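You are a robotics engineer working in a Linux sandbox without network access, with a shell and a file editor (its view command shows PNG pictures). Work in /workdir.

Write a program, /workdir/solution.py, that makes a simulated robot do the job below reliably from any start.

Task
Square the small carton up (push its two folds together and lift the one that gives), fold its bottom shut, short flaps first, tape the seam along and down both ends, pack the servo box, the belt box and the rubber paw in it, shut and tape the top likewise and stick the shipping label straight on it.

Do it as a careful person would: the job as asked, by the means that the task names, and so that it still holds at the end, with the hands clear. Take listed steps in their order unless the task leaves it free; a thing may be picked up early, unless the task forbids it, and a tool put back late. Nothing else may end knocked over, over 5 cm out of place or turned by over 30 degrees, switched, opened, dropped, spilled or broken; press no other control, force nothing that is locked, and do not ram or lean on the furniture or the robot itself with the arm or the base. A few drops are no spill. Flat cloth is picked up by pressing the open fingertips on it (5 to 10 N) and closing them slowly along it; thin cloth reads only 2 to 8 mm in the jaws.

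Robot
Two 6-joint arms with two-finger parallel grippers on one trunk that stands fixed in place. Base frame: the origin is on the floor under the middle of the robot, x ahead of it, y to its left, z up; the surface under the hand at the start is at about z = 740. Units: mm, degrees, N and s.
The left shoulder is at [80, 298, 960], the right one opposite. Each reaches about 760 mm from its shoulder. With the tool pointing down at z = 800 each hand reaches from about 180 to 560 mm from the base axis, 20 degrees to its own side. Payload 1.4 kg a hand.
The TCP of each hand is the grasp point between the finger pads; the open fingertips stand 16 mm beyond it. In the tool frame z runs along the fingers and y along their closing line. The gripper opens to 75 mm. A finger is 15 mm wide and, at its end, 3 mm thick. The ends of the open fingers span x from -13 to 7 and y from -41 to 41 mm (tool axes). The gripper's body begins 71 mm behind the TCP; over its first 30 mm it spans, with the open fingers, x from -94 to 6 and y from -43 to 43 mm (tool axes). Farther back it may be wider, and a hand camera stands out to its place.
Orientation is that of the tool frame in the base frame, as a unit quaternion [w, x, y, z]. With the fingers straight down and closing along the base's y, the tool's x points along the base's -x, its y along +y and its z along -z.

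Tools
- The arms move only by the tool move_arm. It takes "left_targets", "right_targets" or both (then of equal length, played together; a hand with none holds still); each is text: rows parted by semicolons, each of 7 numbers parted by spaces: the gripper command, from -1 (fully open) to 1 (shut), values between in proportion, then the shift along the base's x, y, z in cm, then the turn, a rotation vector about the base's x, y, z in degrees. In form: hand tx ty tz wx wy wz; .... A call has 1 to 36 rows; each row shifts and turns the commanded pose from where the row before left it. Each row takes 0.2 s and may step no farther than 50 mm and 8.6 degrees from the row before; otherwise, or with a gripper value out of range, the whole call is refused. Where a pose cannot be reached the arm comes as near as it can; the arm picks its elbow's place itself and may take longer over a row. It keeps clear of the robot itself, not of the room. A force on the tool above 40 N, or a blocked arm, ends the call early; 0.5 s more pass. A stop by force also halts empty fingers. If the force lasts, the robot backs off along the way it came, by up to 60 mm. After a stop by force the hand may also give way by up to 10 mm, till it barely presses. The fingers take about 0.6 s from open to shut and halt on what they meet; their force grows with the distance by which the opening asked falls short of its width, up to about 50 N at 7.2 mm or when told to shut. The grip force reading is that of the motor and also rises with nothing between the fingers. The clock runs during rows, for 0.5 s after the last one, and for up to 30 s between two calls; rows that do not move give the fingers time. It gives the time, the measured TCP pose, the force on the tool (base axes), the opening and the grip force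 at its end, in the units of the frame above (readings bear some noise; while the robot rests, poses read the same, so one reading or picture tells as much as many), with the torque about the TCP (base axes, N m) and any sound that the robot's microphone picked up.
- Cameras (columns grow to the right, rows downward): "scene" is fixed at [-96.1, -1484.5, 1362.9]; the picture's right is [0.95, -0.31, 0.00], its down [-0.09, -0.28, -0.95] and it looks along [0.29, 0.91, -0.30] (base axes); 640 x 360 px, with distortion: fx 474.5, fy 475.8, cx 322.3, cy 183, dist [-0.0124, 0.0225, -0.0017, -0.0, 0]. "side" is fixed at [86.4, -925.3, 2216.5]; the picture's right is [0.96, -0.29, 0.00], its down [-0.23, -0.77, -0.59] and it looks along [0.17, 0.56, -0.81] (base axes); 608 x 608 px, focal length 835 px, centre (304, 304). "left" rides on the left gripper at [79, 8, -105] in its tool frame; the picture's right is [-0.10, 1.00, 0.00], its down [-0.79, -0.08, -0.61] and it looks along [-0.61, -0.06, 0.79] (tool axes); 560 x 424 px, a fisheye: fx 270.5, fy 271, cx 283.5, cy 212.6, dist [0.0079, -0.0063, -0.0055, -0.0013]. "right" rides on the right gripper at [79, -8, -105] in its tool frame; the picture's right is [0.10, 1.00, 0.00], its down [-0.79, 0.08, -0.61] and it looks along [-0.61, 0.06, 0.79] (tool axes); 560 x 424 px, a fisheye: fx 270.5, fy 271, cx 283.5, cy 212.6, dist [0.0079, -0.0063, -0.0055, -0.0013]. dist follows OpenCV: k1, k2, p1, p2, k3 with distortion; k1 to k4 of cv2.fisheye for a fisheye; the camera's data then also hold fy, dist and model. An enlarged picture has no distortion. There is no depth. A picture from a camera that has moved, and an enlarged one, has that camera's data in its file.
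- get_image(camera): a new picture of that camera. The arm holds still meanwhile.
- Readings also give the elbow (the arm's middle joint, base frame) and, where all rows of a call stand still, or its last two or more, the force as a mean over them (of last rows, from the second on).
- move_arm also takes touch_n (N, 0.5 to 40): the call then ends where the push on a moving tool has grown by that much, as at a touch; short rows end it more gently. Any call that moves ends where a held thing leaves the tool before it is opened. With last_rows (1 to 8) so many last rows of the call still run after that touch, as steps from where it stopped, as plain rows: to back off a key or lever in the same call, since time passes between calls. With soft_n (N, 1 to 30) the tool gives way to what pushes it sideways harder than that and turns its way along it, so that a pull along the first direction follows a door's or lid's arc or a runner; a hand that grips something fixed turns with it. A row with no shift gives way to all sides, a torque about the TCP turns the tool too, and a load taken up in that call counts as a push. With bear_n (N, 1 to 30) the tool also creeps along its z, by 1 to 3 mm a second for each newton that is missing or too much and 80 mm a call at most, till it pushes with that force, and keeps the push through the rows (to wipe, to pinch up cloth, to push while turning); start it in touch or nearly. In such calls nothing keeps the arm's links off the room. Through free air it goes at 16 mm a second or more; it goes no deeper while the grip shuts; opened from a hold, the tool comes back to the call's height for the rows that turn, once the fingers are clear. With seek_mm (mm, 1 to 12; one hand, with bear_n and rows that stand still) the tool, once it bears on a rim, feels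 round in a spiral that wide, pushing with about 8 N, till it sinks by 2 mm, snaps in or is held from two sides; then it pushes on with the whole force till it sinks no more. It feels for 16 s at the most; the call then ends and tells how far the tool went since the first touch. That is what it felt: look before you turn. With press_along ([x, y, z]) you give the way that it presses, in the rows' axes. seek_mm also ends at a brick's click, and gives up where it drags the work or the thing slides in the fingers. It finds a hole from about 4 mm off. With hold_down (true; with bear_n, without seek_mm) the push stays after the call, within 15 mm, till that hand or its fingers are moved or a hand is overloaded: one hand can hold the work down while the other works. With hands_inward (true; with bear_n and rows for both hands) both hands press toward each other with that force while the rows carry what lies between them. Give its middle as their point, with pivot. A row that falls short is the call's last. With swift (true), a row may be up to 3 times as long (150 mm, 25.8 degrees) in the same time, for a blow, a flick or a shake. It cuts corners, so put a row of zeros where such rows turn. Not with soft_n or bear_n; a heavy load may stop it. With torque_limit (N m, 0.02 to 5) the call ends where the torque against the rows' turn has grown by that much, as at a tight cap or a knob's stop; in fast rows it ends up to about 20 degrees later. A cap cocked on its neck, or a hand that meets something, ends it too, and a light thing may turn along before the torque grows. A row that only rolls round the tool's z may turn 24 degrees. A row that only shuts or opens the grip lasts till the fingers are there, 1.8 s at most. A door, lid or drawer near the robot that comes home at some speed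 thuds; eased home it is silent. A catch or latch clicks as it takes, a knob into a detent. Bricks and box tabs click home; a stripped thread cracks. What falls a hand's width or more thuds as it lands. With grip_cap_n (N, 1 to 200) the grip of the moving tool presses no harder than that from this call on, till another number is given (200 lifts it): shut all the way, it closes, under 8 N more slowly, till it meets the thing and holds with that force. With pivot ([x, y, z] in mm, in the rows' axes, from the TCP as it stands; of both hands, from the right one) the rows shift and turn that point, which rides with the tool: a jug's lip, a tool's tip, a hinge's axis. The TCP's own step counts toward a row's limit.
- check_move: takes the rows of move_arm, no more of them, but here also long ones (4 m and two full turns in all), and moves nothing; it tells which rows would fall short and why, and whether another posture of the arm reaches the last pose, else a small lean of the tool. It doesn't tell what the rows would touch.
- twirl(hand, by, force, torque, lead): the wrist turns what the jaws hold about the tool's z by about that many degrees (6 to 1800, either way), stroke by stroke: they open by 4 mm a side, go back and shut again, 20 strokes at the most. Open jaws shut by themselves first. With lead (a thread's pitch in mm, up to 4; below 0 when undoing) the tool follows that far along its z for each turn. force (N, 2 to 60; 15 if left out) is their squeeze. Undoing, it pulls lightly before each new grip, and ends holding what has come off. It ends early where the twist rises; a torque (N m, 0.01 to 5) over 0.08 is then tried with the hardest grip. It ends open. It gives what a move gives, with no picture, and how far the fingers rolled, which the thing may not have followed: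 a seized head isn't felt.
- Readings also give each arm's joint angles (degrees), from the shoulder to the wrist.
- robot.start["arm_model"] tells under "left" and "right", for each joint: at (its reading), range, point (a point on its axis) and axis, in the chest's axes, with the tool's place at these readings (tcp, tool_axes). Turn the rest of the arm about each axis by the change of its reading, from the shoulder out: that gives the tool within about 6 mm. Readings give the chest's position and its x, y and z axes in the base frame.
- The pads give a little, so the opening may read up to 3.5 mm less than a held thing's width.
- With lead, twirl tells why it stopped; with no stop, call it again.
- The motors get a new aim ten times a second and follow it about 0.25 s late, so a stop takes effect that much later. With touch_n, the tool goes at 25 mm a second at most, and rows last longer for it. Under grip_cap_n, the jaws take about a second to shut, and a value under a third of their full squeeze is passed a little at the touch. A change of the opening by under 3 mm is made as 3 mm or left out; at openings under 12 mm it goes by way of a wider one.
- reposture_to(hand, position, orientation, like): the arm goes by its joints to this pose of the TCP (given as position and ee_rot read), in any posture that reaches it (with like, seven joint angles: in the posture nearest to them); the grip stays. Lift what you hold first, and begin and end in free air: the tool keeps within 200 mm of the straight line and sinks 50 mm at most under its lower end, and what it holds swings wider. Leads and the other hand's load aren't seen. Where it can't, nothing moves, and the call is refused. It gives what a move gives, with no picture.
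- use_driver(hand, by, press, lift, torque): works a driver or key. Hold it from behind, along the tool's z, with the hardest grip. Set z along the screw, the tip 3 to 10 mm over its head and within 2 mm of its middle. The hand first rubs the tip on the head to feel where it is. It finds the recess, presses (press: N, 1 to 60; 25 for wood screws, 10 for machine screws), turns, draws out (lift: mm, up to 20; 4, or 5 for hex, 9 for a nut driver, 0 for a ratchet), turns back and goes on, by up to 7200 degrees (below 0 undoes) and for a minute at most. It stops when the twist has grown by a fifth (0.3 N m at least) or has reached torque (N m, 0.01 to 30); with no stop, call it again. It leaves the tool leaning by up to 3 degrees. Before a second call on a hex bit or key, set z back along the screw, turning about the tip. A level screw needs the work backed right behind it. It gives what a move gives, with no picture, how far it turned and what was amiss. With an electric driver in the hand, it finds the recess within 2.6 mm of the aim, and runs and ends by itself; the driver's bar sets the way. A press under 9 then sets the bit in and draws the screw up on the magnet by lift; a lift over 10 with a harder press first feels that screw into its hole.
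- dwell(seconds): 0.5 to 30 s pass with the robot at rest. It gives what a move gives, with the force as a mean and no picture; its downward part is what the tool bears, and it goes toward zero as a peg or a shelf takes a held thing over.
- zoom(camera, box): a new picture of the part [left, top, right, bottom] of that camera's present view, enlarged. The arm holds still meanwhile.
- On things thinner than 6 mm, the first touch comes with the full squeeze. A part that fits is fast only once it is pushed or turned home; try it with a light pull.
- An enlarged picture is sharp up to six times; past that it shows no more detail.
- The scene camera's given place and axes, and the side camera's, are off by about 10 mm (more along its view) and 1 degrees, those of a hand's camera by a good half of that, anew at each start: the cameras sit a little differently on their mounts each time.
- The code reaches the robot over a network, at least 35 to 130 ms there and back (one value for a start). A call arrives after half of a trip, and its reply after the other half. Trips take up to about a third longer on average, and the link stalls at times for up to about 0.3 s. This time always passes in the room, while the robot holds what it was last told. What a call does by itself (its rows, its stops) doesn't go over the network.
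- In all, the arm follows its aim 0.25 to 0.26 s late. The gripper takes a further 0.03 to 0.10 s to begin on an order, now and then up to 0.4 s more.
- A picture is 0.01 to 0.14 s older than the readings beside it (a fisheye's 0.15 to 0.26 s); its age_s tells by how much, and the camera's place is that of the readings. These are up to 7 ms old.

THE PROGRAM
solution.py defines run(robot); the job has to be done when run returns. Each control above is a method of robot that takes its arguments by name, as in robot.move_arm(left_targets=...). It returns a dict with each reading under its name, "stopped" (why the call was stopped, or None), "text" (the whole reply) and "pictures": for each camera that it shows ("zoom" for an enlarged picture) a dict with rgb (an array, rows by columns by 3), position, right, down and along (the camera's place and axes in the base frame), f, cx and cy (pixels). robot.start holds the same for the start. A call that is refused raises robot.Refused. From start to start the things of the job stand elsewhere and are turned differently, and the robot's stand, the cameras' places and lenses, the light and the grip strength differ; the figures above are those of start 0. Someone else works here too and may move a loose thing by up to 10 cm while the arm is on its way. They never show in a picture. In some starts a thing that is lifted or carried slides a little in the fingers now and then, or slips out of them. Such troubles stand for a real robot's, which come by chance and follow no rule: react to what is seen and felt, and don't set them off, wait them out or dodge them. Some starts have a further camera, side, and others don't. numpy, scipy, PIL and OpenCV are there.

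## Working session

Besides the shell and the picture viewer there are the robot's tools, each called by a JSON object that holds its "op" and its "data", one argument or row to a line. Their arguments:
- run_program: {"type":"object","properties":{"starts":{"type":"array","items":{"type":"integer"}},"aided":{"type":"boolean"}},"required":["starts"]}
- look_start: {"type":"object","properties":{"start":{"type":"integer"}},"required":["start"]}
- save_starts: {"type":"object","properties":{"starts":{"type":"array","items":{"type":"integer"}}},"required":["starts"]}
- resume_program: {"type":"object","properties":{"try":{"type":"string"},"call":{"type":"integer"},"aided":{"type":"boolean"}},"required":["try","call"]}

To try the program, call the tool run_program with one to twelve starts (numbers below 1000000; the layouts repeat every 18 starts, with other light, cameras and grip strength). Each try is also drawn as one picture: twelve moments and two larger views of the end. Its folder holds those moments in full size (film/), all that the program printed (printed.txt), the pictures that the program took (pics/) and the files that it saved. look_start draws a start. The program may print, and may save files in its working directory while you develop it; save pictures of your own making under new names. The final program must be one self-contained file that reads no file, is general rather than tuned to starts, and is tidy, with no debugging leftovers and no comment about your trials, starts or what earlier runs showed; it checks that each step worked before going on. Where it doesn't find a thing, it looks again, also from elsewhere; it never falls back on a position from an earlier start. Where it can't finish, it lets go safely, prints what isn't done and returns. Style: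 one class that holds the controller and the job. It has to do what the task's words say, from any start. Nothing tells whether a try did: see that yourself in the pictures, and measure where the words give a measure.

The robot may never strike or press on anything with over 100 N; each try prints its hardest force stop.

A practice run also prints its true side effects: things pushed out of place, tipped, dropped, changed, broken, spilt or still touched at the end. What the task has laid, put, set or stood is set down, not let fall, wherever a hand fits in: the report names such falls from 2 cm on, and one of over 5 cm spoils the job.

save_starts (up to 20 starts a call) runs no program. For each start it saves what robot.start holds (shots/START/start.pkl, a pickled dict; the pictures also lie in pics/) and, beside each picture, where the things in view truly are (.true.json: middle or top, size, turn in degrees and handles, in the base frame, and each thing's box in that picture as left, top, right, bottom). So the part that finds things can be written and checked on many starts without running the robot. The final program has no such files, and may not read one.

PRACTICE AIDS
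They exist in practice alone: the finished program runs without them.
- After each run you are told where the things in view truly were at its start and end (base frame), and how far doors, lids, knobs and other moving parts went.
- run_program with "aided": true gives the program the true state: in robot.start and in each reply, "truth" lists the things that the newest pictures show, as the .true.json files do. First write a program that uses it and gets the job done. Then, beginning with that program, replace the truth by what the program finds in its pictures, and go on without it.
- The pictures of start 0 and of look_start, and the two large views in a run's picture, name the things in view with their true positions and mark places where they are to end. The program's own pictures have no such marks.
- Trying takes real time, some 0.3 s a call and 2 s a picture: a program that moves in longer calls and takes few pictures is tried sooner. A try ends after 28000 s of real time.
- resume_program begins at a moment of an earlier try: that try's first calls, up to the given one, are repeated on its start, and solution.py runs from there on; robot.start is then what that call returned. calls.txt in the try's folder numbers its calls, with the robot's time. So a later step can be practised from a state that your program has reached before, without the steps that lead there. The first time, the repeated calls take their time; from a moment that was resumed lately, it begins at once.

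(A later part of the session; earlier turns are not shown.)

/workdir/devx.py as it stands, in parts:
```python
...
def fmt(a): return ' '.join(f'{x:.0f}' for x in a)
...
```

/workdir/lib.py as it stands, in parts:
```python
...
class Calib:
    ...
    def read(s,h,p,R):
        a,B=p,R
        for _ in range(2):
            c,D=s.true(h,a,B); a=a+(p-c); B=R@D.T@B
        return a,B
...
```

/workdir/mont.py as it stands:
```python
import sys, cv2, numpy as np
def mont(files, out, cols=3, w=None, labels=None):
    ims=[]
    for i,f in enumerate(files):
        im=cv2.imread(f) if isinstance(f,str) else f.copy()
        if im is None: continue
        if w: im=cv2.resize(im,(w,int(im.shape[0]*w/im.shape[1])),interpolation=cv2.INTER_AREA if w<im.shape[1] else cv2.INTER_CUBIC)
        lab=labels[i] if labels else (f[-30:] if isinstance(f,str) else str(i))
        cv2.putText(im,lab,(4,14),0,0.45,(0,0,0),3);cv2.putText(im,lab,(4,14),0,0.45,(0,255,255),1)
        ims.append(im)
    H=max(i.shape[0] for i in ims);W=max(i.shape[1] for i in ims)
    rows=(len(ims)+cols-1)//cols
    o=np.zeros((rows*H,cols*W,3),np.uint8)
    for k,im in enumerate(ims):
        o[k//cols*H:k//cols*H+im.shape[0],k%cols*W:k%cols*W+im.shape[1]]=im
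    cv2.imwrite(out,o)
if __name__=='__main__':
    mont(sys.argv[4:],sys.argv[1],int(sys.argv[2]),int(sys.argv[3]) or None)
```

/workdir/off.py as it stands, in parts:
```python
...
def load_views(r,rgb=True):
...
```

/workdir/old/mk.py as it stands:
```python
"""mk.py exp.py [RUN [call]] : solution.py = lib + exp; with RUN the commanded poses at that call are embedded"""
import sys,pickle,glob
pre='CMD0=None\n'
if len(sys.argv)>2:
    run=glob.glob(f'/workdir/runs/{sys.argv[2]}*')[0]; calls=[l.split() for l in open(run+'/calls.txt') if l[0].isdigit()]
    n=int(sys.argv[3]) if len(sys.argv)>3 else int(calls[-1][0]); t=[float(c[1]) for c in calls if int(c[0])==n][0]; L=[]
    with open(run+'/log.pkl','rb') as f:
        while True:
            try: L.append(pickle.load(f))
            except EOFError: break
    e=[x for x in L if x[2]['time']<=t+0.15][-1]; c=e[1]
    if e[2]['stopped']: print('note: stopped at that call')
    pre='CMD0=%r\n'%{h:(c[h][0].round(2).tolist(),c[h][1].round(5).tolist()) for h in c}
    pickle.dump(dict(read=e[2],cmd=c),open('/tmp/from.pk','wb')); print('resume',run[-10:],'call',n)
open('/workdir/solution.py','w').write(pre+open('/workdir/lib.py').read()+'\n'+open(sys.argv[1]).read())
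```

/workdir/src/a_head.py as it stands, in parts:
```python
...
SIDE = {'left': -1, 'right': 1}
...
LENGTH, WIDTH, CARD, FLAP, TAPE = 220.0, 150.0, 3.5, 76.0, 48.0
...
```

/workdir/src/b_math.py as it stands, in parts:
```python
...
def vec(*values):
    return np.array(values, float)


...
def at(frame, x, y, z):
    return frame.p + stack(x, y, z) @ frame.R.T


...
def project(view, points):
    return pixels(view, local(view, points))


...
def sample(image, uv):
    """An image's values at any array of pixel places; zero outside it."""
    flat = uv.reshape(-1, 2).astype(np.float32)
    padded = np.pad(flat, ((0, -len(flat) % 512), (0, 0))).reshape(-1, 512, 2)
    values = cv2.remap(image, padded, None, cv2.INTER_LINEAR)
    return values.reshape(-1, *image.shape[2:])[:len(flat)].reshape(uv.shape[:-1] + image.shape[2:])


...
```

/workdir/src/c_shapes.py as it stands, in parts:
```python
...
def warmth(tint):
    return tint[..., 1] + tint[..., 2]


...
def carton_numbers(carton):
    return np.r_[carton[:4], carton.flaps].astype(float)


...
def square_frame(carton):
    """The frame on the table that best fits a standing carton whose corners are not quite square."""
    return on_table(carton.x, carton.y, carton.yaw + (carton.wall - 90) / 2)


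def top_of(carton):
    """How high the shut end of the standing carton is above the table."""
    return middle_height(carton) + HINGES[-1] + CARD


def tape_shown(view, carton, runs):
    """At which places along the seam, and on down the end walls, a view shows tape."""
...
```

```bash
cd /workdir && tail -c +29001 src/f_job.py | head -c 29500
```

```text
 no farther than to level."""
        start = self.carton.flaps[:2].min()
        self.opening = {hand: SHUT for hand in HANDS}
        self.travel(**self.flap_aims(SHORT, start - 18, 48, ups=50))
        self.drive(gain=0.7, **self.flap_aims(SHORT, start - 18, 48))
        for angle in [*np.linspace(start + 8, 150, 7), 162, 172]:
            self.bend(SHORT, angle, 48, np.interp(angle - start, (0, 40), (1, 6)) * np.interp(angle, (90, 120), (0.9, 0.7)))
        self.wait(3)
        self.leave_flaps(SHORT, (150, 130, 110, 85, 60), 48, 98)

    def fold_pair(self, flaps):
        for which, flap in enumerate(flaps):
            self.insist(lambda: self.carton.flaps[flap] > 36, lambda: self.fold(flaps, which))

    def fold_short_flaps(self):
        self.spread()
        self.fold_pair(SHORT)
        least = iter((88, 86, 76, 70))
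        self.insist(lambda: self.carton.flaps[:2].min() > next(least), self.overfold)

    def fold_long_flaps(self):
        self.turn_to(self.bench, TAPE_YAW - 3, 5)
        self.fold_pair(LONG)

    # ------------------------------------------------------------------------------------------------------ taping

    def press_shut(self):
        """Press both long flaps down with the left hand's two fingertips, and keep them so."""
        frame, top = square_frame(self.carton), top_of(self.carton)
        R = jaw_axes(way(frame, 0.7, 0, -1), frame.R[:, 1], -frame.R[:, 0])
        self.opening['left'] = OPEN
        self.travel(left=Aim(at(frame, -40, 0, top + 80), R))
        self.settle(left=Aim(at(frame, -40, 0, top + 62), R))
        for height, force, opening in ((47, 0, OPEN), (30, 6, OPEN), (15, 10, 60), (5, 13, 38), (1, 15, 30)):
            self.opening['left'] = opening
            self.drive(gain=0.4, left=Aim(at(frame, -40, 0, top + height), R, force=-force * Z))
        self.carton = self.carton._replace(flaps=np.full(4, 90.0))

    def holding_aim(self, height, force=0):
        frame = square_frame(self.carton)
        return Aim(at(frame, -60, 55, top_of(self.carton) + height),
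                   jaw_axes(way(frame, 0.45, -0.8, -1), frame.R[:, 1], -frame.R[:, 0]), force=-force * Z)

    def hold_flap(self):
        """Hold the carton by pressing the left hand on a flap, clear of the seam."""
        self.opening['left'] = SHUT
        self.drive(15, gain=0, left=self.holding_aim(25))
        for height, force in ((10, 0), (1, 8), (1, 14)):
            self.drive(gain=0.4, left=self.holding_aim(height, force))

    def run_tape(self, held):
        """Roll the tape up the near end wall, along the seam and down the far wall, and cut it.

        Tells whether it went on in one piece: tape rips as it leaves the roll, and snaps where it parts.
        """
        frame, top, sounds = square_frame(self.carton), top_of(self.carton), set()

        def aim(x, z, lean, press=0, facing=0, drag=0):
            normal = frame.R @ mix(X, Z, facing)
            pose = Pose(at(frame, x, 0, top + z), frame.R @ spin(-Y, lean) @ stack(-Z, X, -Y))
            return self.gun_aim(held, pose, ROLLER, drag * frame.R @ mix(Z, -X, facing) - press * normal, 1, normal * bool(press))

        def roll(*where, step=5, gain=0.5, **how):
            self.drive(step, 4, gain, gain, right=aim(*where, **how))
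            sounds.update(re.findall('rip|snap', self.heard))

        def stick(*where, **how):
            for press in (3, 5, 6, 7):
                roll(*where, press, **how)
                if 'rip' in self.heard:
                    break
            return max(press, 5) + 1
        self.travel(right=aim(165, 10, -5))
        held = self.gun_in_hand(held)
        for x, gain in ((145, 0.7), (135, 0.5), (130, 0.3)):
            roll(x, -39, -5, step=10, gain=gain)
        free = self.lag['right'][:3].copy()
        press = stick(120, -39, -5)
        for z in (-30, -21, -14):
            roll(118, z, -5, press, drag=1.5)
        if 'rip' not in sounds:
            raise RuntimeError('the tape does not take hold')
        roll(118, -7, -5, 2, gain=0)
        self.lag['right'][:3] = free
        roll(114, 12, -5, gain=0, drag=1)
        roll(96, 12, -5, gain=0.3, facing=90, drag=1)
        roll(94, 7, -5, 9, 90, 1)
        roll(75, 7, -5, 9, 90, 2)
        self.withdraw('left', back=0, up=24)
        self.hold_flap()
        for x, lean in ((50, 8), (22, 20), (-8, 32), (-40, 42), (-70, 50), (-90, 52), (-100, 52)):
            roll(x, 7, lean, 9, 90, 2, step=8)
        self.lag['right'][:3] = free
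        roll(-104, 11, 52, gain=0)
        roll(-130, 11, 52, gain=0.3, facing=90, drag=1)
        for x, z in ((-132, -15), (-128, -17)):
            roll(x, z, 52, gain=0.3, facing=180, drag=1)
        press = stick(-122, -18, 52, facing=180, drag=1)
        roll(-122, -31, 52, press, 180, 2)
        whole = 'snap' not in sounds
        roll(-122, -44, 52, press, 180, 2)
        for lean in range(47, 20, -5):
            roll(-122, -44, lean, 3, 180)
            if 'snap' in self.heard:
                break
        roll(-142, -41, lean, step=10, gain=0)
        self.withdraw('left', up=60)
        self.travel(left=HOME)
        roll(-150, 45, lean, step=12, gain=0)
        return whole

    def tape(self):
        def once():
            nonlocal whole
            self.park_gun()
            self.turn_to(self.bench, TAPE_YAW, 8)
            self.press_shut()
            self.see_carton()
            self.take_gun(TAPE_GRIP, HOIST)
            self.drive(15, gain=0, right=[self.gun_at(TAPE_GRIP, *stage) for stage in
                                          ((self.gun, 5), (self.gun, 20), (HOIST, 20), (HOIST, 120))])
            whole = self.run_tape(TAPE_GRIP)
            self.bring_gun_back(TAPE_GRIP, HOIST)
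        whole = False
        self.insist(lambda: whole and self.sealed, once, lambda: (self.see_gun(), self.see_tape()), tries=4)

    # ----------------------------------------------------------------------------------------------------- packing

    def item_aim(self, frame, grip, height):
        """The aim that holds a thing `height` above where it would lie in this frame."""
        return Aim(at(frame, grip.offset, 0, 24 + height),
                   frame.R @ spin(X, grip.tilt) @ spin(Y, grip.lean) @ axes(-Z, X), ZERO)

    def berth_of(self, thing):
        """Where a thing goes in the carton. The paw goes on the servo box, or beside it if that lies too far off."""
        berth = BERTHS[thing.name]
        if thing is not PAW:
            return berth
        aside = (local(square_frame(self.carton), self.sights[SERVO.name].p) - berth.p) * (X + Y)
        if abs(aside[0]) < 32:
            return berth._replace(p=berth.p + np.clip(aside, -12, 12))
        x = -np.sign(aside[0]) * max(56 - abs(aside[0]), 0)
        return berth._replace(p=berth.p + (x, 0, -28), lean=berth.lean - x / 3)

    def berth_way(self, berth):
        """Aims that lead from above the carton down between its flaps to a berth."""
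        frame, (x, y, z) = square_frame(self.carton), berth.p
        return [self.item_aim(Pose(at(frame, x, share * y, 0), frame.R), berth._replace(tilt=share * berth.tilt), height)
                for height, share in ((208, 0.3), (136, 0.4), (86, 0.7), (34 + z / 2 + 8, 1), (z, 1))]

    def choose_grip(self, thing):
        """From which side and how aslant to take a thing, so that the arm keeps off its limits, the feeder and the carton.
        Only right beside the feeder may the hand also tilt sideways."""
        sight, berth, label = self.sights[thing.name], BERTHS[thing.name], self.sights[LABEL.name]
        boxes = Box(at(label, 13, 0, -38), label.R, vec(73, 60, 38)), carton_box(self.carton)

        def rated(turn, lean, tilt):
            frame, grip = Pose(sight.p, sight.R @ spin(Z, turn)), berth._replace(lean=lean, tilt=tilt)
            q, margins = zip(*[inverse('left', Pose(*self.item_aim(frame, grip, height)[:2])) for height in (0, 50, 110)])
            rooms = [box_gap(box, *self.spheres('left', np.array(q))).min() for box in boxes]
            strain = abs(lean - berth.lean) / 3 + abs(tilt) / 3
            return min(2 * min(margins), *rooms, 25) + min(margins) / 20 - strain, rooms[0], frame, grip
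        for tilts in ((0,), (-10, 0, 10)):
            choices = grid(np.arange(0, 360, 30 if thing is PAW else 180), np.arange(-18, berth.lean + 26, 2), tilts)
            _, off_feeder, frame, grip = max((rated(*choice) for choice in choices), key=lambda rating: rating[0])
            if off_feeder > 3:
                break
        return frame, grip

    def take_item(self, thing):
        """Grip a thing across its width, after a last look from close by."""
        self.opening['left'] = thing.size[1] + 21
        frame, grip = self.choose_grip(thing)
        self.travel(left=self.item_aim(frame, grip, 110))
        self.settle(4, turn_gain=0.7, left=self.item_aim(frame, grip, 90))
        if not self.spot(self.picture('left'), thing, frame.p, 25):
            raise RuntimeError(f'the {thing.name} is no longer where it was')
        sight = self.sights[thing.name]
        frame = Pose(sight.p, frame.R @ spin(Z, (thing is not PAW) * wrap(yaw_of(sight) - yaw_of(frame), 180)))
        self.settle(turn_gain=0.7, left=self.item_aim(frame, grip, 42))
        self.lower('left', [self.item_aim(frame, grip, height) for height in (10, 0)])
        if np.abs(self.grip('left', SHUT, grip_cap_n=22) + 1.5 - vec(*thing.size[1:])).min() > 6:
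            raise RuntimeError(f'the {thing.name} is not in the jaws')
        spheres = local(self.item_aim(frame, grip, 0), at(frame, vec(-1, 0, 1) * (sight.size[0] / 2 - 20), 0, 16))
        self.carries('left', np.c_[spheres, np.full(3, 28)],
                     lambda: self.set_down([self.item_aim(frame, grip, height) for height in (110, 40, 0)]))
        self.drive(12, gain=0, left=[self.item_aim(frame, grip, height) for height in (10, 110)])

    def set_down(self, aims):
        """Lower what the left hand holds through these aims, let go of it at the last, and come up the same way."""
        self.travel(left=aims[0])
        self.settle(3, left=aims[0])
        for aim in aims[1:-1]:
            self.drive(gain=0.7, left=aim)
        self.drive(8, gain=0, left=aims[-1])
        self.carries('left', ())
        self.grip('left', self.width('left') + 13, grip_cap_n=200)
        self.drive(gain=0, left=aims[-2::-1])

    def is_packed(self, thing):
        return (np.abs(local(square_frame(self.carton), self.sights[thing.name].p)[:2]) < (LENGTH / 2, WIDTH / 2)).all()

    def pack(self, thing):
        def put_in():
            berth, frame = self.berth_of(thing), square_frame(self.carton)
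            self.take_item(thing)
            self.set_down(self.berth_way(berth))
            self.sights[thing.name] = Sight(at(frame, *berth.p), frame.R, thing.size)

        def look():
            inside = at(square_frame(self.carton), vec(0, -60, 40), 0, 0)[:, :2]
            self.see_thing(thing, BOARD, [(390, 280), (420, 370), (380, 190), *inside, (400, 450), (460, 230), (340, 120)])
        self.travel(right=HOME)
        look()
        self.insist(lambda: self.is_packed(thing), put_in, look, tries=5)

    def pack_all(self):
        self.see_label()
        while self.to_pack:
            self.pack(self.to_pack[0])
            del self.to_pack[0]
            self.see_carton()

    # --------------------------------------------------------------------------------------------------- the label

    def label_aim(self, frame, x, z, pitch=30):
        return Aim(at(frame, x, 0, z), frame.R @ axes(mix(X, -Z, pitch), Y) @ spin(Y, self.slant))

    def label_place(self):
        frame = square_frame(self.carton)
        return Pose(at(frame, 0, LABEL_Y, top_of(self.carton)), frame.R)

    def choose_slant(self, frame):
        """Choose how slantwise to take the label, so that the arm keeps off its limits and off the carton."""
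        merits = {}
        for self.slant in range(-35, 21, 5):
            aims = [self.label_aim(frame, x, z) for x, z in ((-133, 95), (-75, 0), (-43, 0))]
            q, margins = zip(*[inverse('left', Pose(aim.p - aim.R @ TIP, aim.R)) for aim in aims])
            room = box_gap(carton_box(self.carton), *self.spheres('left', np.array(q))).min()
            merits[self.slant] = min(*margins, 10) + min(room, 30) / 2 - abs(self.slant) / 8
        self.slant = max(merits, key=merits.get)

    def take_label(self):
        """Pinch the end of the label that stands out over the feeder, and peel the label off."""
        frame = self.sights[LABEL.name]
        self.opening['left'] = 30
        self.choose_slant(frame)
        self.travel(left=self.label_aim(frame, -110, 85, 35))
        self.settle(3, turn_gain=0.7, left=self.label_aim(frame, -95, 25))
        frame = self.label_on_feeder(frame)
        if frame is None:
            raise RuntimeError('the label is no longer where it was')
        self.settle(1.5, turn_gain=0.7, left=self.label_aim(frame, -75, 0))
        self.settle(1.5, 8, 0.7, left=self.label_aim(frame, -43, 0))
        self.grip('left', SHUT)
        self.drive(6, gain=0, left=[self.label_aim(frame, x, z) for x, z in ((-47, 14), (-93, 45), (-133, 95))])
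        hanging = at(frame, *vec([25, -18, -12], [25, 18, -12], [62, -18, -46], [62, 18, -46]).T)
        self.carries('left', np.c_[local(self.label_aim(frame, 0, 0), hanging) + TIP, np.full(4, 26)], self.lay_label)

    def lay_label(self):
        """Lay the label down from its hanging end on, press it on with the right hand, and rub it down."""
        place = self.label_place()
        R = axes(way(place, -0.3, 0.45, -1), -place.R[:, 0])

        def finger(x, y, z, force=0):
            return Aim(at(place, x, y, z), R, force=-force * Z)
        self.opening['right'] = SHUT
        self.travel(left=self.label_aim(place, -17, 105), right=finger(100, -20, 75))
        self.settle(1.5, turn_gain=0.8, left=self.label_aim(place, -17, 85))
        self.drive(8, turn_gain=0.5, left=self.label_aim(place, -17, 70))
        for angle in (36, 28, 18, 10, 4):
            pitch = min(30, 20 + angle / 2)
            self.drive(6, gain=0.4, left=self.label_aim(place, 57 - 99.5 * cosd(angle), 99.5 * sind(angle), pitch))
        for x, z, force in ((25, 25, 0), (18, 8, 0), (18, 0, 6)):
            self.drive(gain=0.4 * (force == 0), right=finger(x, 0, z, force))
        self.carries('left', ())
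        self.sights[LABEL.name] = Sight(*place, LABEL.size)
        self.grip('left', 11)
        self.drive(6, gain=0, left=[self.label_aim(place, x, z, 22) for x, z in ((-62, 12), (-92, 37), (-110, 90))])
        self.travel(left=self.holding_aim(60))
        self.hold_flap()
        strokes = [(-50, 0, 0, 5), (50, 0, 0, 5)]
        for y in (17, -25):
            strokes += [(50, y, 18), (-50, y, 18), (-50, y, 0, 5), (50, y, 0, 5)]
        self.drive(12, gain=0, right=[finger(*where) for where in strokes])
        self.withdraw(*HANDS, back=0, up=70)

    def stick_label(self):
        def is_on():
            return norm(self.sights[LABEL.name].p - self.label_place().p) < 45

        def stick():
            self.turn_to(self.bench, WORK_YAW - 6, 6)
            self.take_label()
            self.lay_label()

        def look():
            self.see_carton()
            place = self.label_place().p
            if not (is_on() and any(self.spot(self.look('left', place, bearing, 75, 300), LABEL, place, 80)
                                    for bearing in (130, 200, 70))):
                self.see_label()
        self.see_label()
        self.insist(is_on, stick, look, tries=4)
        skew = wrap(yaw_of(self.sights[LABEL.name]) - yaw_of(self.label_place()), 180)
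        if abs(skew) > 6:
            raise RuntimeError(f'it sticks {abs(skew):.0f} degrees askew')

    # ----------------------------------------------------------------------------------------------------- the job

    def steps(self):
        def shut(end):
            return [(f'turn the carton to shut its {end}', lambda: self.turn_to(self.bench, WORK_YAW, 6)),
                    (f'fold the short flaps of the {end}', self.fold_short_flaps),
                    (f'fold the long flaps of the {end}', self.fold_long_flaps),
                    (f'tape the {end}', self.tape)]
        return [('survey the table', self.survey), ('lay the tape gun ready', self.park_gun),
                ('lay the flat carton out', self.lay_out), ('square the carton up', self.square_up),
                ('stand it on its top', self.stand_up), *shut('bottom'),
                ('tip the carton over', lambda: self.insist(lambda: self.carton.lying, self.tip_over, self.see_tipped)),
                ('stand it on its bottom', self.stand_up), ('turn it for packing', lambda: self.turn_to(self.dock, PACK_YAW, 5)),
                ('pack the servo box, the belt box and the rubber paw', self.pack_all), *shut('top'),
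                ('stick the label on', self.stick_label), ('put the tape gun back', self.return_gun)]

    def work(self):
        """Take the steps in their order. A step that fails is tried once more, after a fresh look."""
        steps = self.steps()
        for number, (_, step) in enumerate(steps):
            def again():
                if number:
                    self.see_gun()
                    self.see_carton()
                step()
            if not self.attempt(step) and (self.held or not self.attempt(again)):
                print(f'Not done: {"; ".join(name for name, _ in steps[number:])}.')
                return
        print('The carton is packed, taped and labelled.')


def run(robot):
    Packer(robot).work()
```

```bash
cd /workdir && cat devx.py | head -150; cat mk.py; cat off.py; cat t52.py; grep -n -i "tape\|tab" runs/097_start136/notes.txt | head -60
```

```text
def true_numbers(T, c):
    """the carton's numbers from truth, for the posture that c claims"""
    t = T['small carton']; g = lambda k: T[k]['now'] if k in T else np.nan
    a = next((v for v in (g('left wall'), g('right wall'), 180 - g('back wall')) if not np.isnan(v)), 90); F = on_table(*t['centre'][:2], t['yaw'])
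    if not c.shut: p = at(F, 76 * cosd(a), 0 if c.lying else 76.75 * sind(a), 0); fl = [g(f'{w} bottom flap') for w in ('left', 'right', 'front', 'back')]
    else: a = 180 - a; p = at(F, -76 * cosd(a), 0 if c.lying else -76.75 * sind(a), 0); fl = [g(f'{w} top flap') for w in ('left', 'right', 'back', 'front')]
    return np.r_[p[:2], t['yaw'], a, fl]
def fmt(a): return ' '.join(f'{x:.0f}' for x in a)
class Dev(Base):
    def calibrate(s, views):
        points = super().calibrate(views); dump('survey.pk', dict(errors=s.errors, points=points, poses=[(v.n, v.p, v.R) for v in views])); return points
    def take_stock(s, *a):
        super().take_stock(*a); note('bench', s.bench, 'gun', s.gun, 'carton', fmt(s.carton[:3]))
    def fit_carton(s, views, *a, **k):
        before = s.carton; t = time.process_time(); score = super().fit_carton(views, *a, **k); n = carton_numbers(s.carton)
        dump('fits.pk', dict(views=[v.n for v in views], before=before, after=s.carton, score=score, truth=dict(s.robot.truth), tag=s.robot.tag, wood=s.wood))
        tr = f' true {fmt(true_numbers(s.robot.truth, s.carton))} z {s.robot.truth["small carton"]["centre"][2]:.0f}' if 'small carton' in s.robot.truth else ''
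        note(s.robot.n, f'  carton {score:.2f} guess {fmt(carton_numbers(before))} fit {fmt(n)}{tr} {time.process_time() - t:.1f}s'); return score
    def fit_gun(s, views, *a):
        ok = super().fit_gun(views, *a); t = s.robot.truth.get('red tape gun'); note(s.robot.n, '  gun', ok, fmt(s.gun), t and (t['centre'], t['yaw'], t['tilt'])); return ok
    def gun_in_hand(s, held):
        h = super().gun_in_hand(held); note(s.robot.n, '  in hand', h.p - held.p, rotvec(h.R @ held.R.T), h is held); return h
    def drive(s, *a, **k):
        try: m = super().drive(*a, **k)
        except BaseException as e:
            with open('moves.txt', 'a') as f: print(s.robot.n, 'FAILED', e, file=f)
            raise
        with open('moves.txt', 'a') as f:
            fr = sys._getframe(1); fr = fr.f_back if fr.f_code.co_name in ('settle', 'roll', 'swing') else fr
            print(s.robot.n, fr.f_code.co_name, *[f"| {h[0]} at {fmt(at(s.pose(h), *(k[h][-1] if isinstance(k[h], list) else k[h]).tip))} miss {fmt(m[h])} lag {fmt(s.lag[h])} F {fmt(s.reading[h + '_wrist_force'])} w {s.width(h):.1f}" for h in m], s.heard, file=f)
        return m
    def steps(s):
        def shown(i, name, step):
            def go():
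                try: step()
                finally:
                    if OPT.get('shots', 1): s.shot(f's{s.index}')
            return go
        return [(n, shown(i, n, f)) for i, (n, f) in enumerate(super().steps())]
import sys
_Dev = Dev
class Dev(_Dev):
    def spot(s, view, thing, near, within):
        ok = super().spot(view, thing, near, within); t = s.robot.truth.get(thing.name.replace('label', 'shipping label')); g = s.sights.get(thing.name)
        note(s.robot.n, '  spot', thing.name, ok, ok and f'{fmt(g.p)} {yaw_of(g):.1f} {g.size}', t and (t['centre'], t['yaw'], t['tilt'])); return ok
    def see_tape(s):
        super().see_tape(); note(s.robot.n, '  tape seen', s.carton.taped, s.sealed)
    def let_go(s):
        note(s.robot.n, '  TROUBLE', str(sys.exc_info()[1])[:150], [f.name for f in traceback.extract_tb(sys.exc_info()[2]) if f.name not in ('go', 'drive', 'play', '<lambda>', 'insist')][-3:]); super().let_go()
"""mk.py [final] [to=N] [from=RUN:STEP] [x=extra.py] [key=value] : builds solution.py"""
import sys,glob,base64,zlib,pickle,os
src=''.join(open(f).read() for f in sorted(glob.glob('/workdir/src/*.py')))
if 'final' not in sys.argv:
    O=dict(a.split('=',1) for a in sys.argv[1:] if '=' in a); O={k:int(v) if v.isdigit() else v for k,v in O.items()}
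    if 'from' in O:
        r,k=O['from'].split(':'); run=glob.glob(f'/workdir/runs/{r}*')[0]; b=open(f'{run}/state_{k}.pk','rb').read(); O['state']=base64.b64encode(zlib.compress(b)).decode()
        print('resume',os.path.basename(run),'call',pickle.loads(b)['_n'],'t',pickle.loads(b)['reading']['time'])
    src+=f'\n\nOPT = {O!r}\n'+open('/workdir/dev.py').read()+open('/workdir/devx.py').read()+(open('/workdir/'+O['x']).read() if 'x' in O else '')
    src+='''
def run(robot):
    d = Dev(robot)
    try: d.work()
    finally: d.index = getattr(d, 'end', 0); d.save('end'); note('end call', d.robot.n, 't', d.reading['time'], 'cpu', round(time.process_time()))
'''
open('/workdir/solution.py','w').write(src); compile(src,'solution.py','exec')
"""offline helpers: exec(open('off.py').read())"""
import glob,pickle,json,time,sys,os
SRC=''.join(open(f).read() for f in sorted(glob.glob('/workdir/src/*.py'))); OPT={'dry':1}
exec(compile(SRC,'src','exec')); exec(open('/workdir/dev.py').read()); exec(open('/workdir/devx.py').read())
from mont import mont
def loadall(f):
    L=[]
    with open(f,'rb') as h:
        while True:
            try: L.append(dec(pickle.load(h)))
            except EOFError: return L
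def rundir(r): return sorted(glob.glob(f'/workdir/runs/{r}*'))[-1]
def load_views(r,rgb=True):
    d=rundir(r); out=[]; cal={}
    if os.path.exists(d+'/survey.pk'): cal={n:(p,R) for n,p,R in loadall(d+'/survey.pk')[0]['poses']}
    for o in loadall(d+'/views.pk'):
        v=SimpleNamespace(**o['view']); v.n=o['n']; v.edges={}; v.tag=o['tag']; v.guess=o['carton']; v.truth={t['name'].replace('small carton ',''):t for t in o['truth']}; v.run=os.path.basename(d)
        v.file=d+'/pics/'+PICS(d)[len(out)]
        if rgb: v.rgb=cv2.imread(v.file)[:,:,::-1].copy(); v.clear=cv2.imdecode(v.clear,0); v.tint=tint_of(v.rgb)
        if v.n in cal: v.p,v.R=cal[v.n]
        out.append(v)
    return out
_P={}
def PICS(d):
    if d not in _P: _P[d]=sorted((f for f in os.listdir(d+'/pics') if f.endswith(('left.png','right.png')) and not f.startswith('000')),key=lambda f:int(f.split('_')[0]))
    return _P[d]
def truths(views):
    T={}
    for v in views: T.update(v.truth)
    return T
def masked(v):
    im=v.rgb[:,:,::-1].copy(); cv2.drawContours(im,cv2.findContours(v.clear,cv2.RETR_LIST,cv2.CHAIN_APPROX_SIMPLE)[0],-1,(255,0,255),1); return im
def draw(v,solids,im=None,c=(0,255,0),k=2):
    if im is None: im=cv2.resize(v.rgb[:,:,::-1],None,fx=k,fy=k,interpolation=cv2.INTER_CUBIC)
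    parts,places,_=outline(solids); P=spots(solids,parts,places); P=P[unhidden(solids,P,v.p)]
    for u in project(v,P): cv2.circle(im,tuple(np.round((u+0.5)*k-0.5).astype(int).tolist()),1,c,-1)
    return im
def crop(v,im,solids,k=2,m=40):
    u=project(v,solids.centres)*k; c=(u.min(0)+u.max(0))/2; w=np.ptp(u,axis=0).max()/2+m*k
    return cv2.getRectSubPix(im,(int(2*w),int(2*w)),(float(c[0]),float(c[1])))
def blank():
    P=Packer.__new__(Packer); P.random=np.random.default_rng(0); P.wood={}; P.last_seen=None; return P
"""rebuild views of a final run from its pictures, with the calibration of a dev run of the same start"""
exec(open('off.py').read())
def state(run,k='end'): return dec(pickle.load(open(rundir(run)+f'/state_{k}.pk','rb')))
class Fake:
    Refused=Exception
    def __init__(s,start): s.start=start
def packer(run,k='end'):
    st=state(run,k); P=Packer(Fake(st['reading'])); P.__dict__.update({a:b for a,b in st.items() if a[0]!='_'}); return P
def cam(d,name):
    j=json.load(open(f'{d}/pics/{name}.json')); return j
def tool_of(P,hand,j):
    m=P.mount[hand]; C=axes(vec(*j['along']),vec(*j['right'])); R=C@m.R.T; return Pose(vec(*j['position'])-R@m.p,R)
def views_of(P,d,names,width=0):
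    js={n.split('_')[1]:cam(d,n) for n in names}; out=[]
    for hand,j in js.items():
        t=tool_of(P,hand,j); x,y,z,w=Rotation.from_matrix(t.R).as_quat(); P.reading[f'{hand}_position']=t.p; P.reading[f'{hand}_ee_rot']=[w,x,y,z]; P.reading[f'{hand}_width']=width
    for n in names:
        hand=n.split('_')[1]; j=dict(cam(d,n)); j['rgb']=cv2.imread(f'{d}/pics/{n}.png')[:,:,::-1].copy()
        for k in ('position','along','right'): j[k]=vec(*j[k])
        P.robot.get_image=lambda camera,j=j:{'pictures':{camera:j}}
        out.append(P.picture(hand))
    return out
if __name__=='__main__':
    P=packer('093_start120','9'); d='runs/092_start120'; ims=[]
    for names,guess in ((['401_left','402_right'],Carton(422,-72,-31,88,np.full(4,90.),False,False,True)),(['423_left','424_right'],Carton(425,-70,-44,88,np.full(4,90.),False,False,True)),(['445_left','446_right'],Carton(458,-31,-44,92,np.zeros(4),True,True))):
        V=views_of(P,d,names); P.carton=guess; t=time.time(); sc=P.fit_carton(V); print(names,round(sc,2),fmt(carton_numbers(P.carton)),P.carton[5:],time.time()-t)
        for v in V: ims.append(draw(v,carton_shape(P.carton)(carton_numbers(P.carton)),k=1.5))
        if guess.lying:
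            for c in (guess,last): 
                f,s=P.fit_parts(V,c); print('   ',fmt(carton_numbers(f)),f[5:],round(s,2))
        last=P.carton
    mont(ims,'v/a.png',2)
1:== 0 survey the table call 0 t 0.0 cpu 1
6:== 1 lay the tape gun ready call 48 t 146.6 cpu 47
35:== 8 tape the bottom call 297 t 694.0 cpu 132
41:380   tape seen True True
83:== 16 tape the top call 683 t 1505.4 cpu 251
89:768   tape seen True False
95:853   tape seen True False
101:938   tape seen True False
109:1038   tape seen True True
117:== 18 put the tape gun back call 1102 t 2364.1 cpu 286
```

```bash
cd /workdir && sed -n 83,118p runs/097_start136/notes.txt; cat > t59.py <<'E'
exec(open('off.py').read())
V=load_views('097_start136')
sel=[v for v in V if 755<=v.n<=770 or 845<=v.n<=855 or 930<=v.n<=940 or 1028<=v.n<=1040]
for v in sel: print(v.n,v.hand,v.file.split('/')[-1],v.guess and fmt(carton_numbers(v.guess)))
E
python3 t59.py
```

```text
== 16 tape the top call 683 t 1505.4 cpu 251
695   carton 0.39 guess 422 -79 -32 92 90 90 90 90 fit 423 -78 -32 92 92 91 90 91 true 420 -96 -35 93 99 95 90 90 z 790 2.0s
697   gun True 355 -597 25 0 ([326.0, -607.0, 769.0], 23.0, 0)
707   in hand [ 0.5  0.  -2.3] [ 0.  -0.6  0. ] False
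758   gun True 354 -594 25 0 ([327.0, -605.0, 769.0], 23.0, 0)
762   carton 0.44 guess 423 -78 -32 92 90 90 90 90 fit 417 -68 -33 93 90 90 90 90 true 417 -87 -35 93 99 95 90 90 z 790 1.2s
768   tape seen True False
780   carton 0.41 guess 417 -68 -33 93 90 90 90 90 fit 430 -71 -34 93 90 90 90 90 true 429 -89 -36 93 99 95 90 90 z 790 0.9s
782   gun True 355 -596 26 0 ([327.0, -605.0, 769.0], 23.0, 0)
793   in hand [ 2.6 -0.  -1.7] [ 0.  -1.8  0. ] False
843   gun True 358 -593 24 0 ([331.0, -604.0, 769.0], 23.0, 0)
847   carton 0.43 guess 430 -71 -34 93 90 90 90 90 fit 427 -63 -34 93 90 90 90 90 true 428 -82 -36 93 99 95 90 90 z 790 0.6s
853   tape seen True False
865   carton 0.39 guess 427 -63 -34 93 90 90 90 90 fit 438 -61 -36 93 90 90 90 90 true 438 -80 -38 93 99 95 90 90 z 790 0.5s
867   gun True 360 -595 26 0 ([331.0, -604.0, 769.0], 23.0, 0)
878   in hand [-0.7  0.  -3.9] [ 0.  -1.8  0. ] False
928   gun True 372 -591 25 0 ([345.0, -603.0, 769.0], 23.0, 0)
932   carton 0.43 guess 438 -61 -36 93 90 90 90 90 fit 435 -52 -36 93 90 90 90 90 true 435 -72 -38 93 99 95 90 90 z 790 0.5s
938   tape seen True False
941   gun True 369 -593 26 0 ([345.0, -603.0, 769.0], 23.0, 0)
953   gun True 347 -602 25 0 ([322.0, -612.0, 769.0], 22.0, 0)
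965   carton 0.37 guess 435 -52 -36 93 90 90 90 90 fit 444 -52 -38 92 90 90 90 90 true 444 -68 -40 93 99 95 90 90 z 790 0.4s
968   gun True 351 -603 24 0 ([322.0, -612.0, 769.0], 22.0, 0)
980   in hand [ 1.1  0.  -4.3] [ 0.  -1.8  0. ] False
1030   gun True 357 -602 26 0 ([329.0, -613.0, 769.0], 24.0, 0)
1034   carton 0.45 guess 444 -52 -38 92 90 90 90 90 fit 442 -39 -38 92 90 90 90 90 true 442 -58 -40 93 99 95 90 90 z 790 0.5s
1038   tape seen True True
1039 s16 wall 87 b 94 90 90 90 t 99 95 90 90 [489.0, 3.0, 790.0] -40.0 90
== 17 stick the label on call 1039 t 2225.8 cpu 284
1041   spot label True 524 223 815 -20.5 (114, 76, 0) ([532.0, 199.0, 815.0], -113.0, 0)
1058   carton 0.37 guess 425 -75 -46 92 90 90 90 90 fit 426 -72 -47 93 90 90 90 90 true 424 -90 -50 93 99 95 90 90 z 790 0.5s
1099   carton 0.40 guess 426 -72 -47 93 90 90 90 90 fit 428 -72 -46 93 90 90 90 90 true 427 -91 -48 93 99 95 90 90 z 790 0.5s
1101   spot label True 411 -93 841 -44.0 (114, 76, 0) ([407.0, -112.0, 840.0], -137.0, 0)
1102 s17 wall 87 b 93 90 90 90 t 99 95 90 90 [482.0, -37.0, 790.0] -48.0 90
== 18 put the tape gun back call 1102 t 2364.1 cpu 286
1104   gun True 353 -604 27 0 ([329.0, -613.0, 769.0], 24.0, 0)
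758 right 816_right.png 423 -78 -32 92 92 91 90 91
761 left 819_left.png 423 -78 -32 92 90 90 90 90
762 right 820_right.png 423 -78 -32 92 90 90 90 90
764 left 822_left.png 417 -68 -33 93 90 90 90 90
766 right 824_right.png 417 -68 -33 93 90 90 90 90
768 right 826_right.png 417 -68 -33 93 90 90 90 90
846 left 906_left.png 430 -71 -34 93 90 90 90 90
847 right 907_right.png 430 -71 -34 93 90 90 90 90
849 left 909_left.png 427 -63 -34 93 90 90 90 90
851 right 911_right.png 427 -63 -34 93 90 90 90 90
853 right 913_right.png 427 -63 -34 93 90 90 90 90
931 left 993_left.png 438 -61 -36 93 90 90 90 90
932 right 994_right.png 438 -61 -36 93 90 90 90 90
934 left 996_left.png 435 -52 -36 93 90 90 90 90
936 right 998_right.png 435 -52 -36 93 90 90 90 90
938 right 1000_right.png 435 -52 -36 93 90 90 90 90
1030 right 1094_right.png 444 -52 -38 92 90 90 90 90
1033 left 1097_left.png 444 -52 -38 92 90 90 90 90
1034 right 1098_right.png 444 -52 -38 92 90 90 90 90
1036 left 1100_left.png 442 -39 -38 92 90 90 90 90
1038 right 1102_right.png 442 -39 -38 92 90 90 90 90
```

```bash
cd /workdir && cat > t59.py <<'E'
exec(open('off.py').read())
V=load_views('097_start136')
ims=[]
for v in V:
    if v.n in (766,768,851,853,936,938,1038,764):
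        c=v.guess; frame=square_frame(c); end=LENGTH/2+CARD
        runs=SIDE[v.hand]*(end+vec(22,34)); run=runs[:,None]
        pts=at(frame,np.clip(run,-end,end),vec(-42,-8,8,42),top_of(c)-np.maximum(np.abs(run)-end,0))
        uv=project(v,pts); print(v.n,v.hand,tape_shown(v,c,runs),(warmth(sample(v.tint,uv))).round(2).tolist(),sample(v.clear,uv).tolist())
        im=cv2.resize(v.rgb[:,:,::-1],None,fx=2,fy=2,interpolation=cv2.INTER_CUBIC)
        for u in uv.reshape(-1,2): cv2.circle(im,tuple((u*2).astype(int).tolist()),3,(0,255,0),1)
        c0=uv.reshape(-1,2).mean(0)*2
        im=cv2.getRectSubPix(im,(500,500),(float(c0[0]),float(c0[1]))); cv2.putText(im,str(v.n),(5,20),0,0.7,(0,0,255),2); ims.append(im)
mont(ims,'v/a.png',4)
E
python3 t59.py
```

```text
764 left [ True  True] [[0.38999998569488525, 1.090000033378601, 1.100000023841858, 0.4000000059604645], [0.4300000071525574, 1.090000033378601, 1.0800000429153442, 0.4300000071525574]] [[255, 255, 255, 255], [255, 255, 255, 255]]
766 right [ True False] [[0.6499999761581421, 1.1299999952316284, 1.100000023841858, 0.6399999856948853], [0.5799999833106995, 1.059999942779541, 1.0, 0.6600000262260437]] [[255, 255, 255, 255], [0, 255, 255, 255]]
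768 right [ True False] [[0.6700000166893005, 1.1200000047683716, 1.0800000429153442, 0.6600000262260437], [0.6800000071525574, 1.1299999952316284, 1.0700000524520874, 0.6800000071525574]] [[255, 255, 255, 255], [0, 255, 255, 255]]
851 right [ True False] [[0.6499999761581421, 1.1299999952316284, 1.0800000429153442, 0.6499999761581421], [0.5899999737739563, 1.0299999713897705, 0.9800000190734863, 0.6499999761581421]] [[255, 255, 255, 255], [0, 255, 255, 255]]
853 right [False False] [[0.6700000166893005, 1.1200000047683716, 1.090000033378601, 0.6600000262260437], [0.47999998927116394, 1.1299999952316284, 1.0700000524520874, 0.6700000166893005]] [[0, 255, 255, 255], [0, 255, 255, 255]]
936 right [ True False] [[0.6399999856948853, 1.1299999952316284, 1.1299999952316284, 0.6600000262260437], [0.6800000071525574, 1.0399999618530273, 0.949999988079071, 0.6600000262260437]] [[255, 255, 255, 255], [0, 255, 255, 255]]
938 right [ True False] [[0.6399999856948853, 1.100000023841858, 1.0299999713897705, 0.6399999856948853], [0.6800000071525574, 1.1200000047683716, 1.0399999618530273, 0.6600000262260437]] [[255, 255, 255, 255], [0, 255, 255, 255]]
1038 right [ True  True] [[0.6399999856948853, 1.100000023841858, 1.0700000524520874, 0.6399999856948853], [0.6700000166893005, 1.0499999523162842, 0.9700000286102295, 0.6700000166893005]] [[255, 255, 255, 255], [255, 255, 255, 255]]
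```

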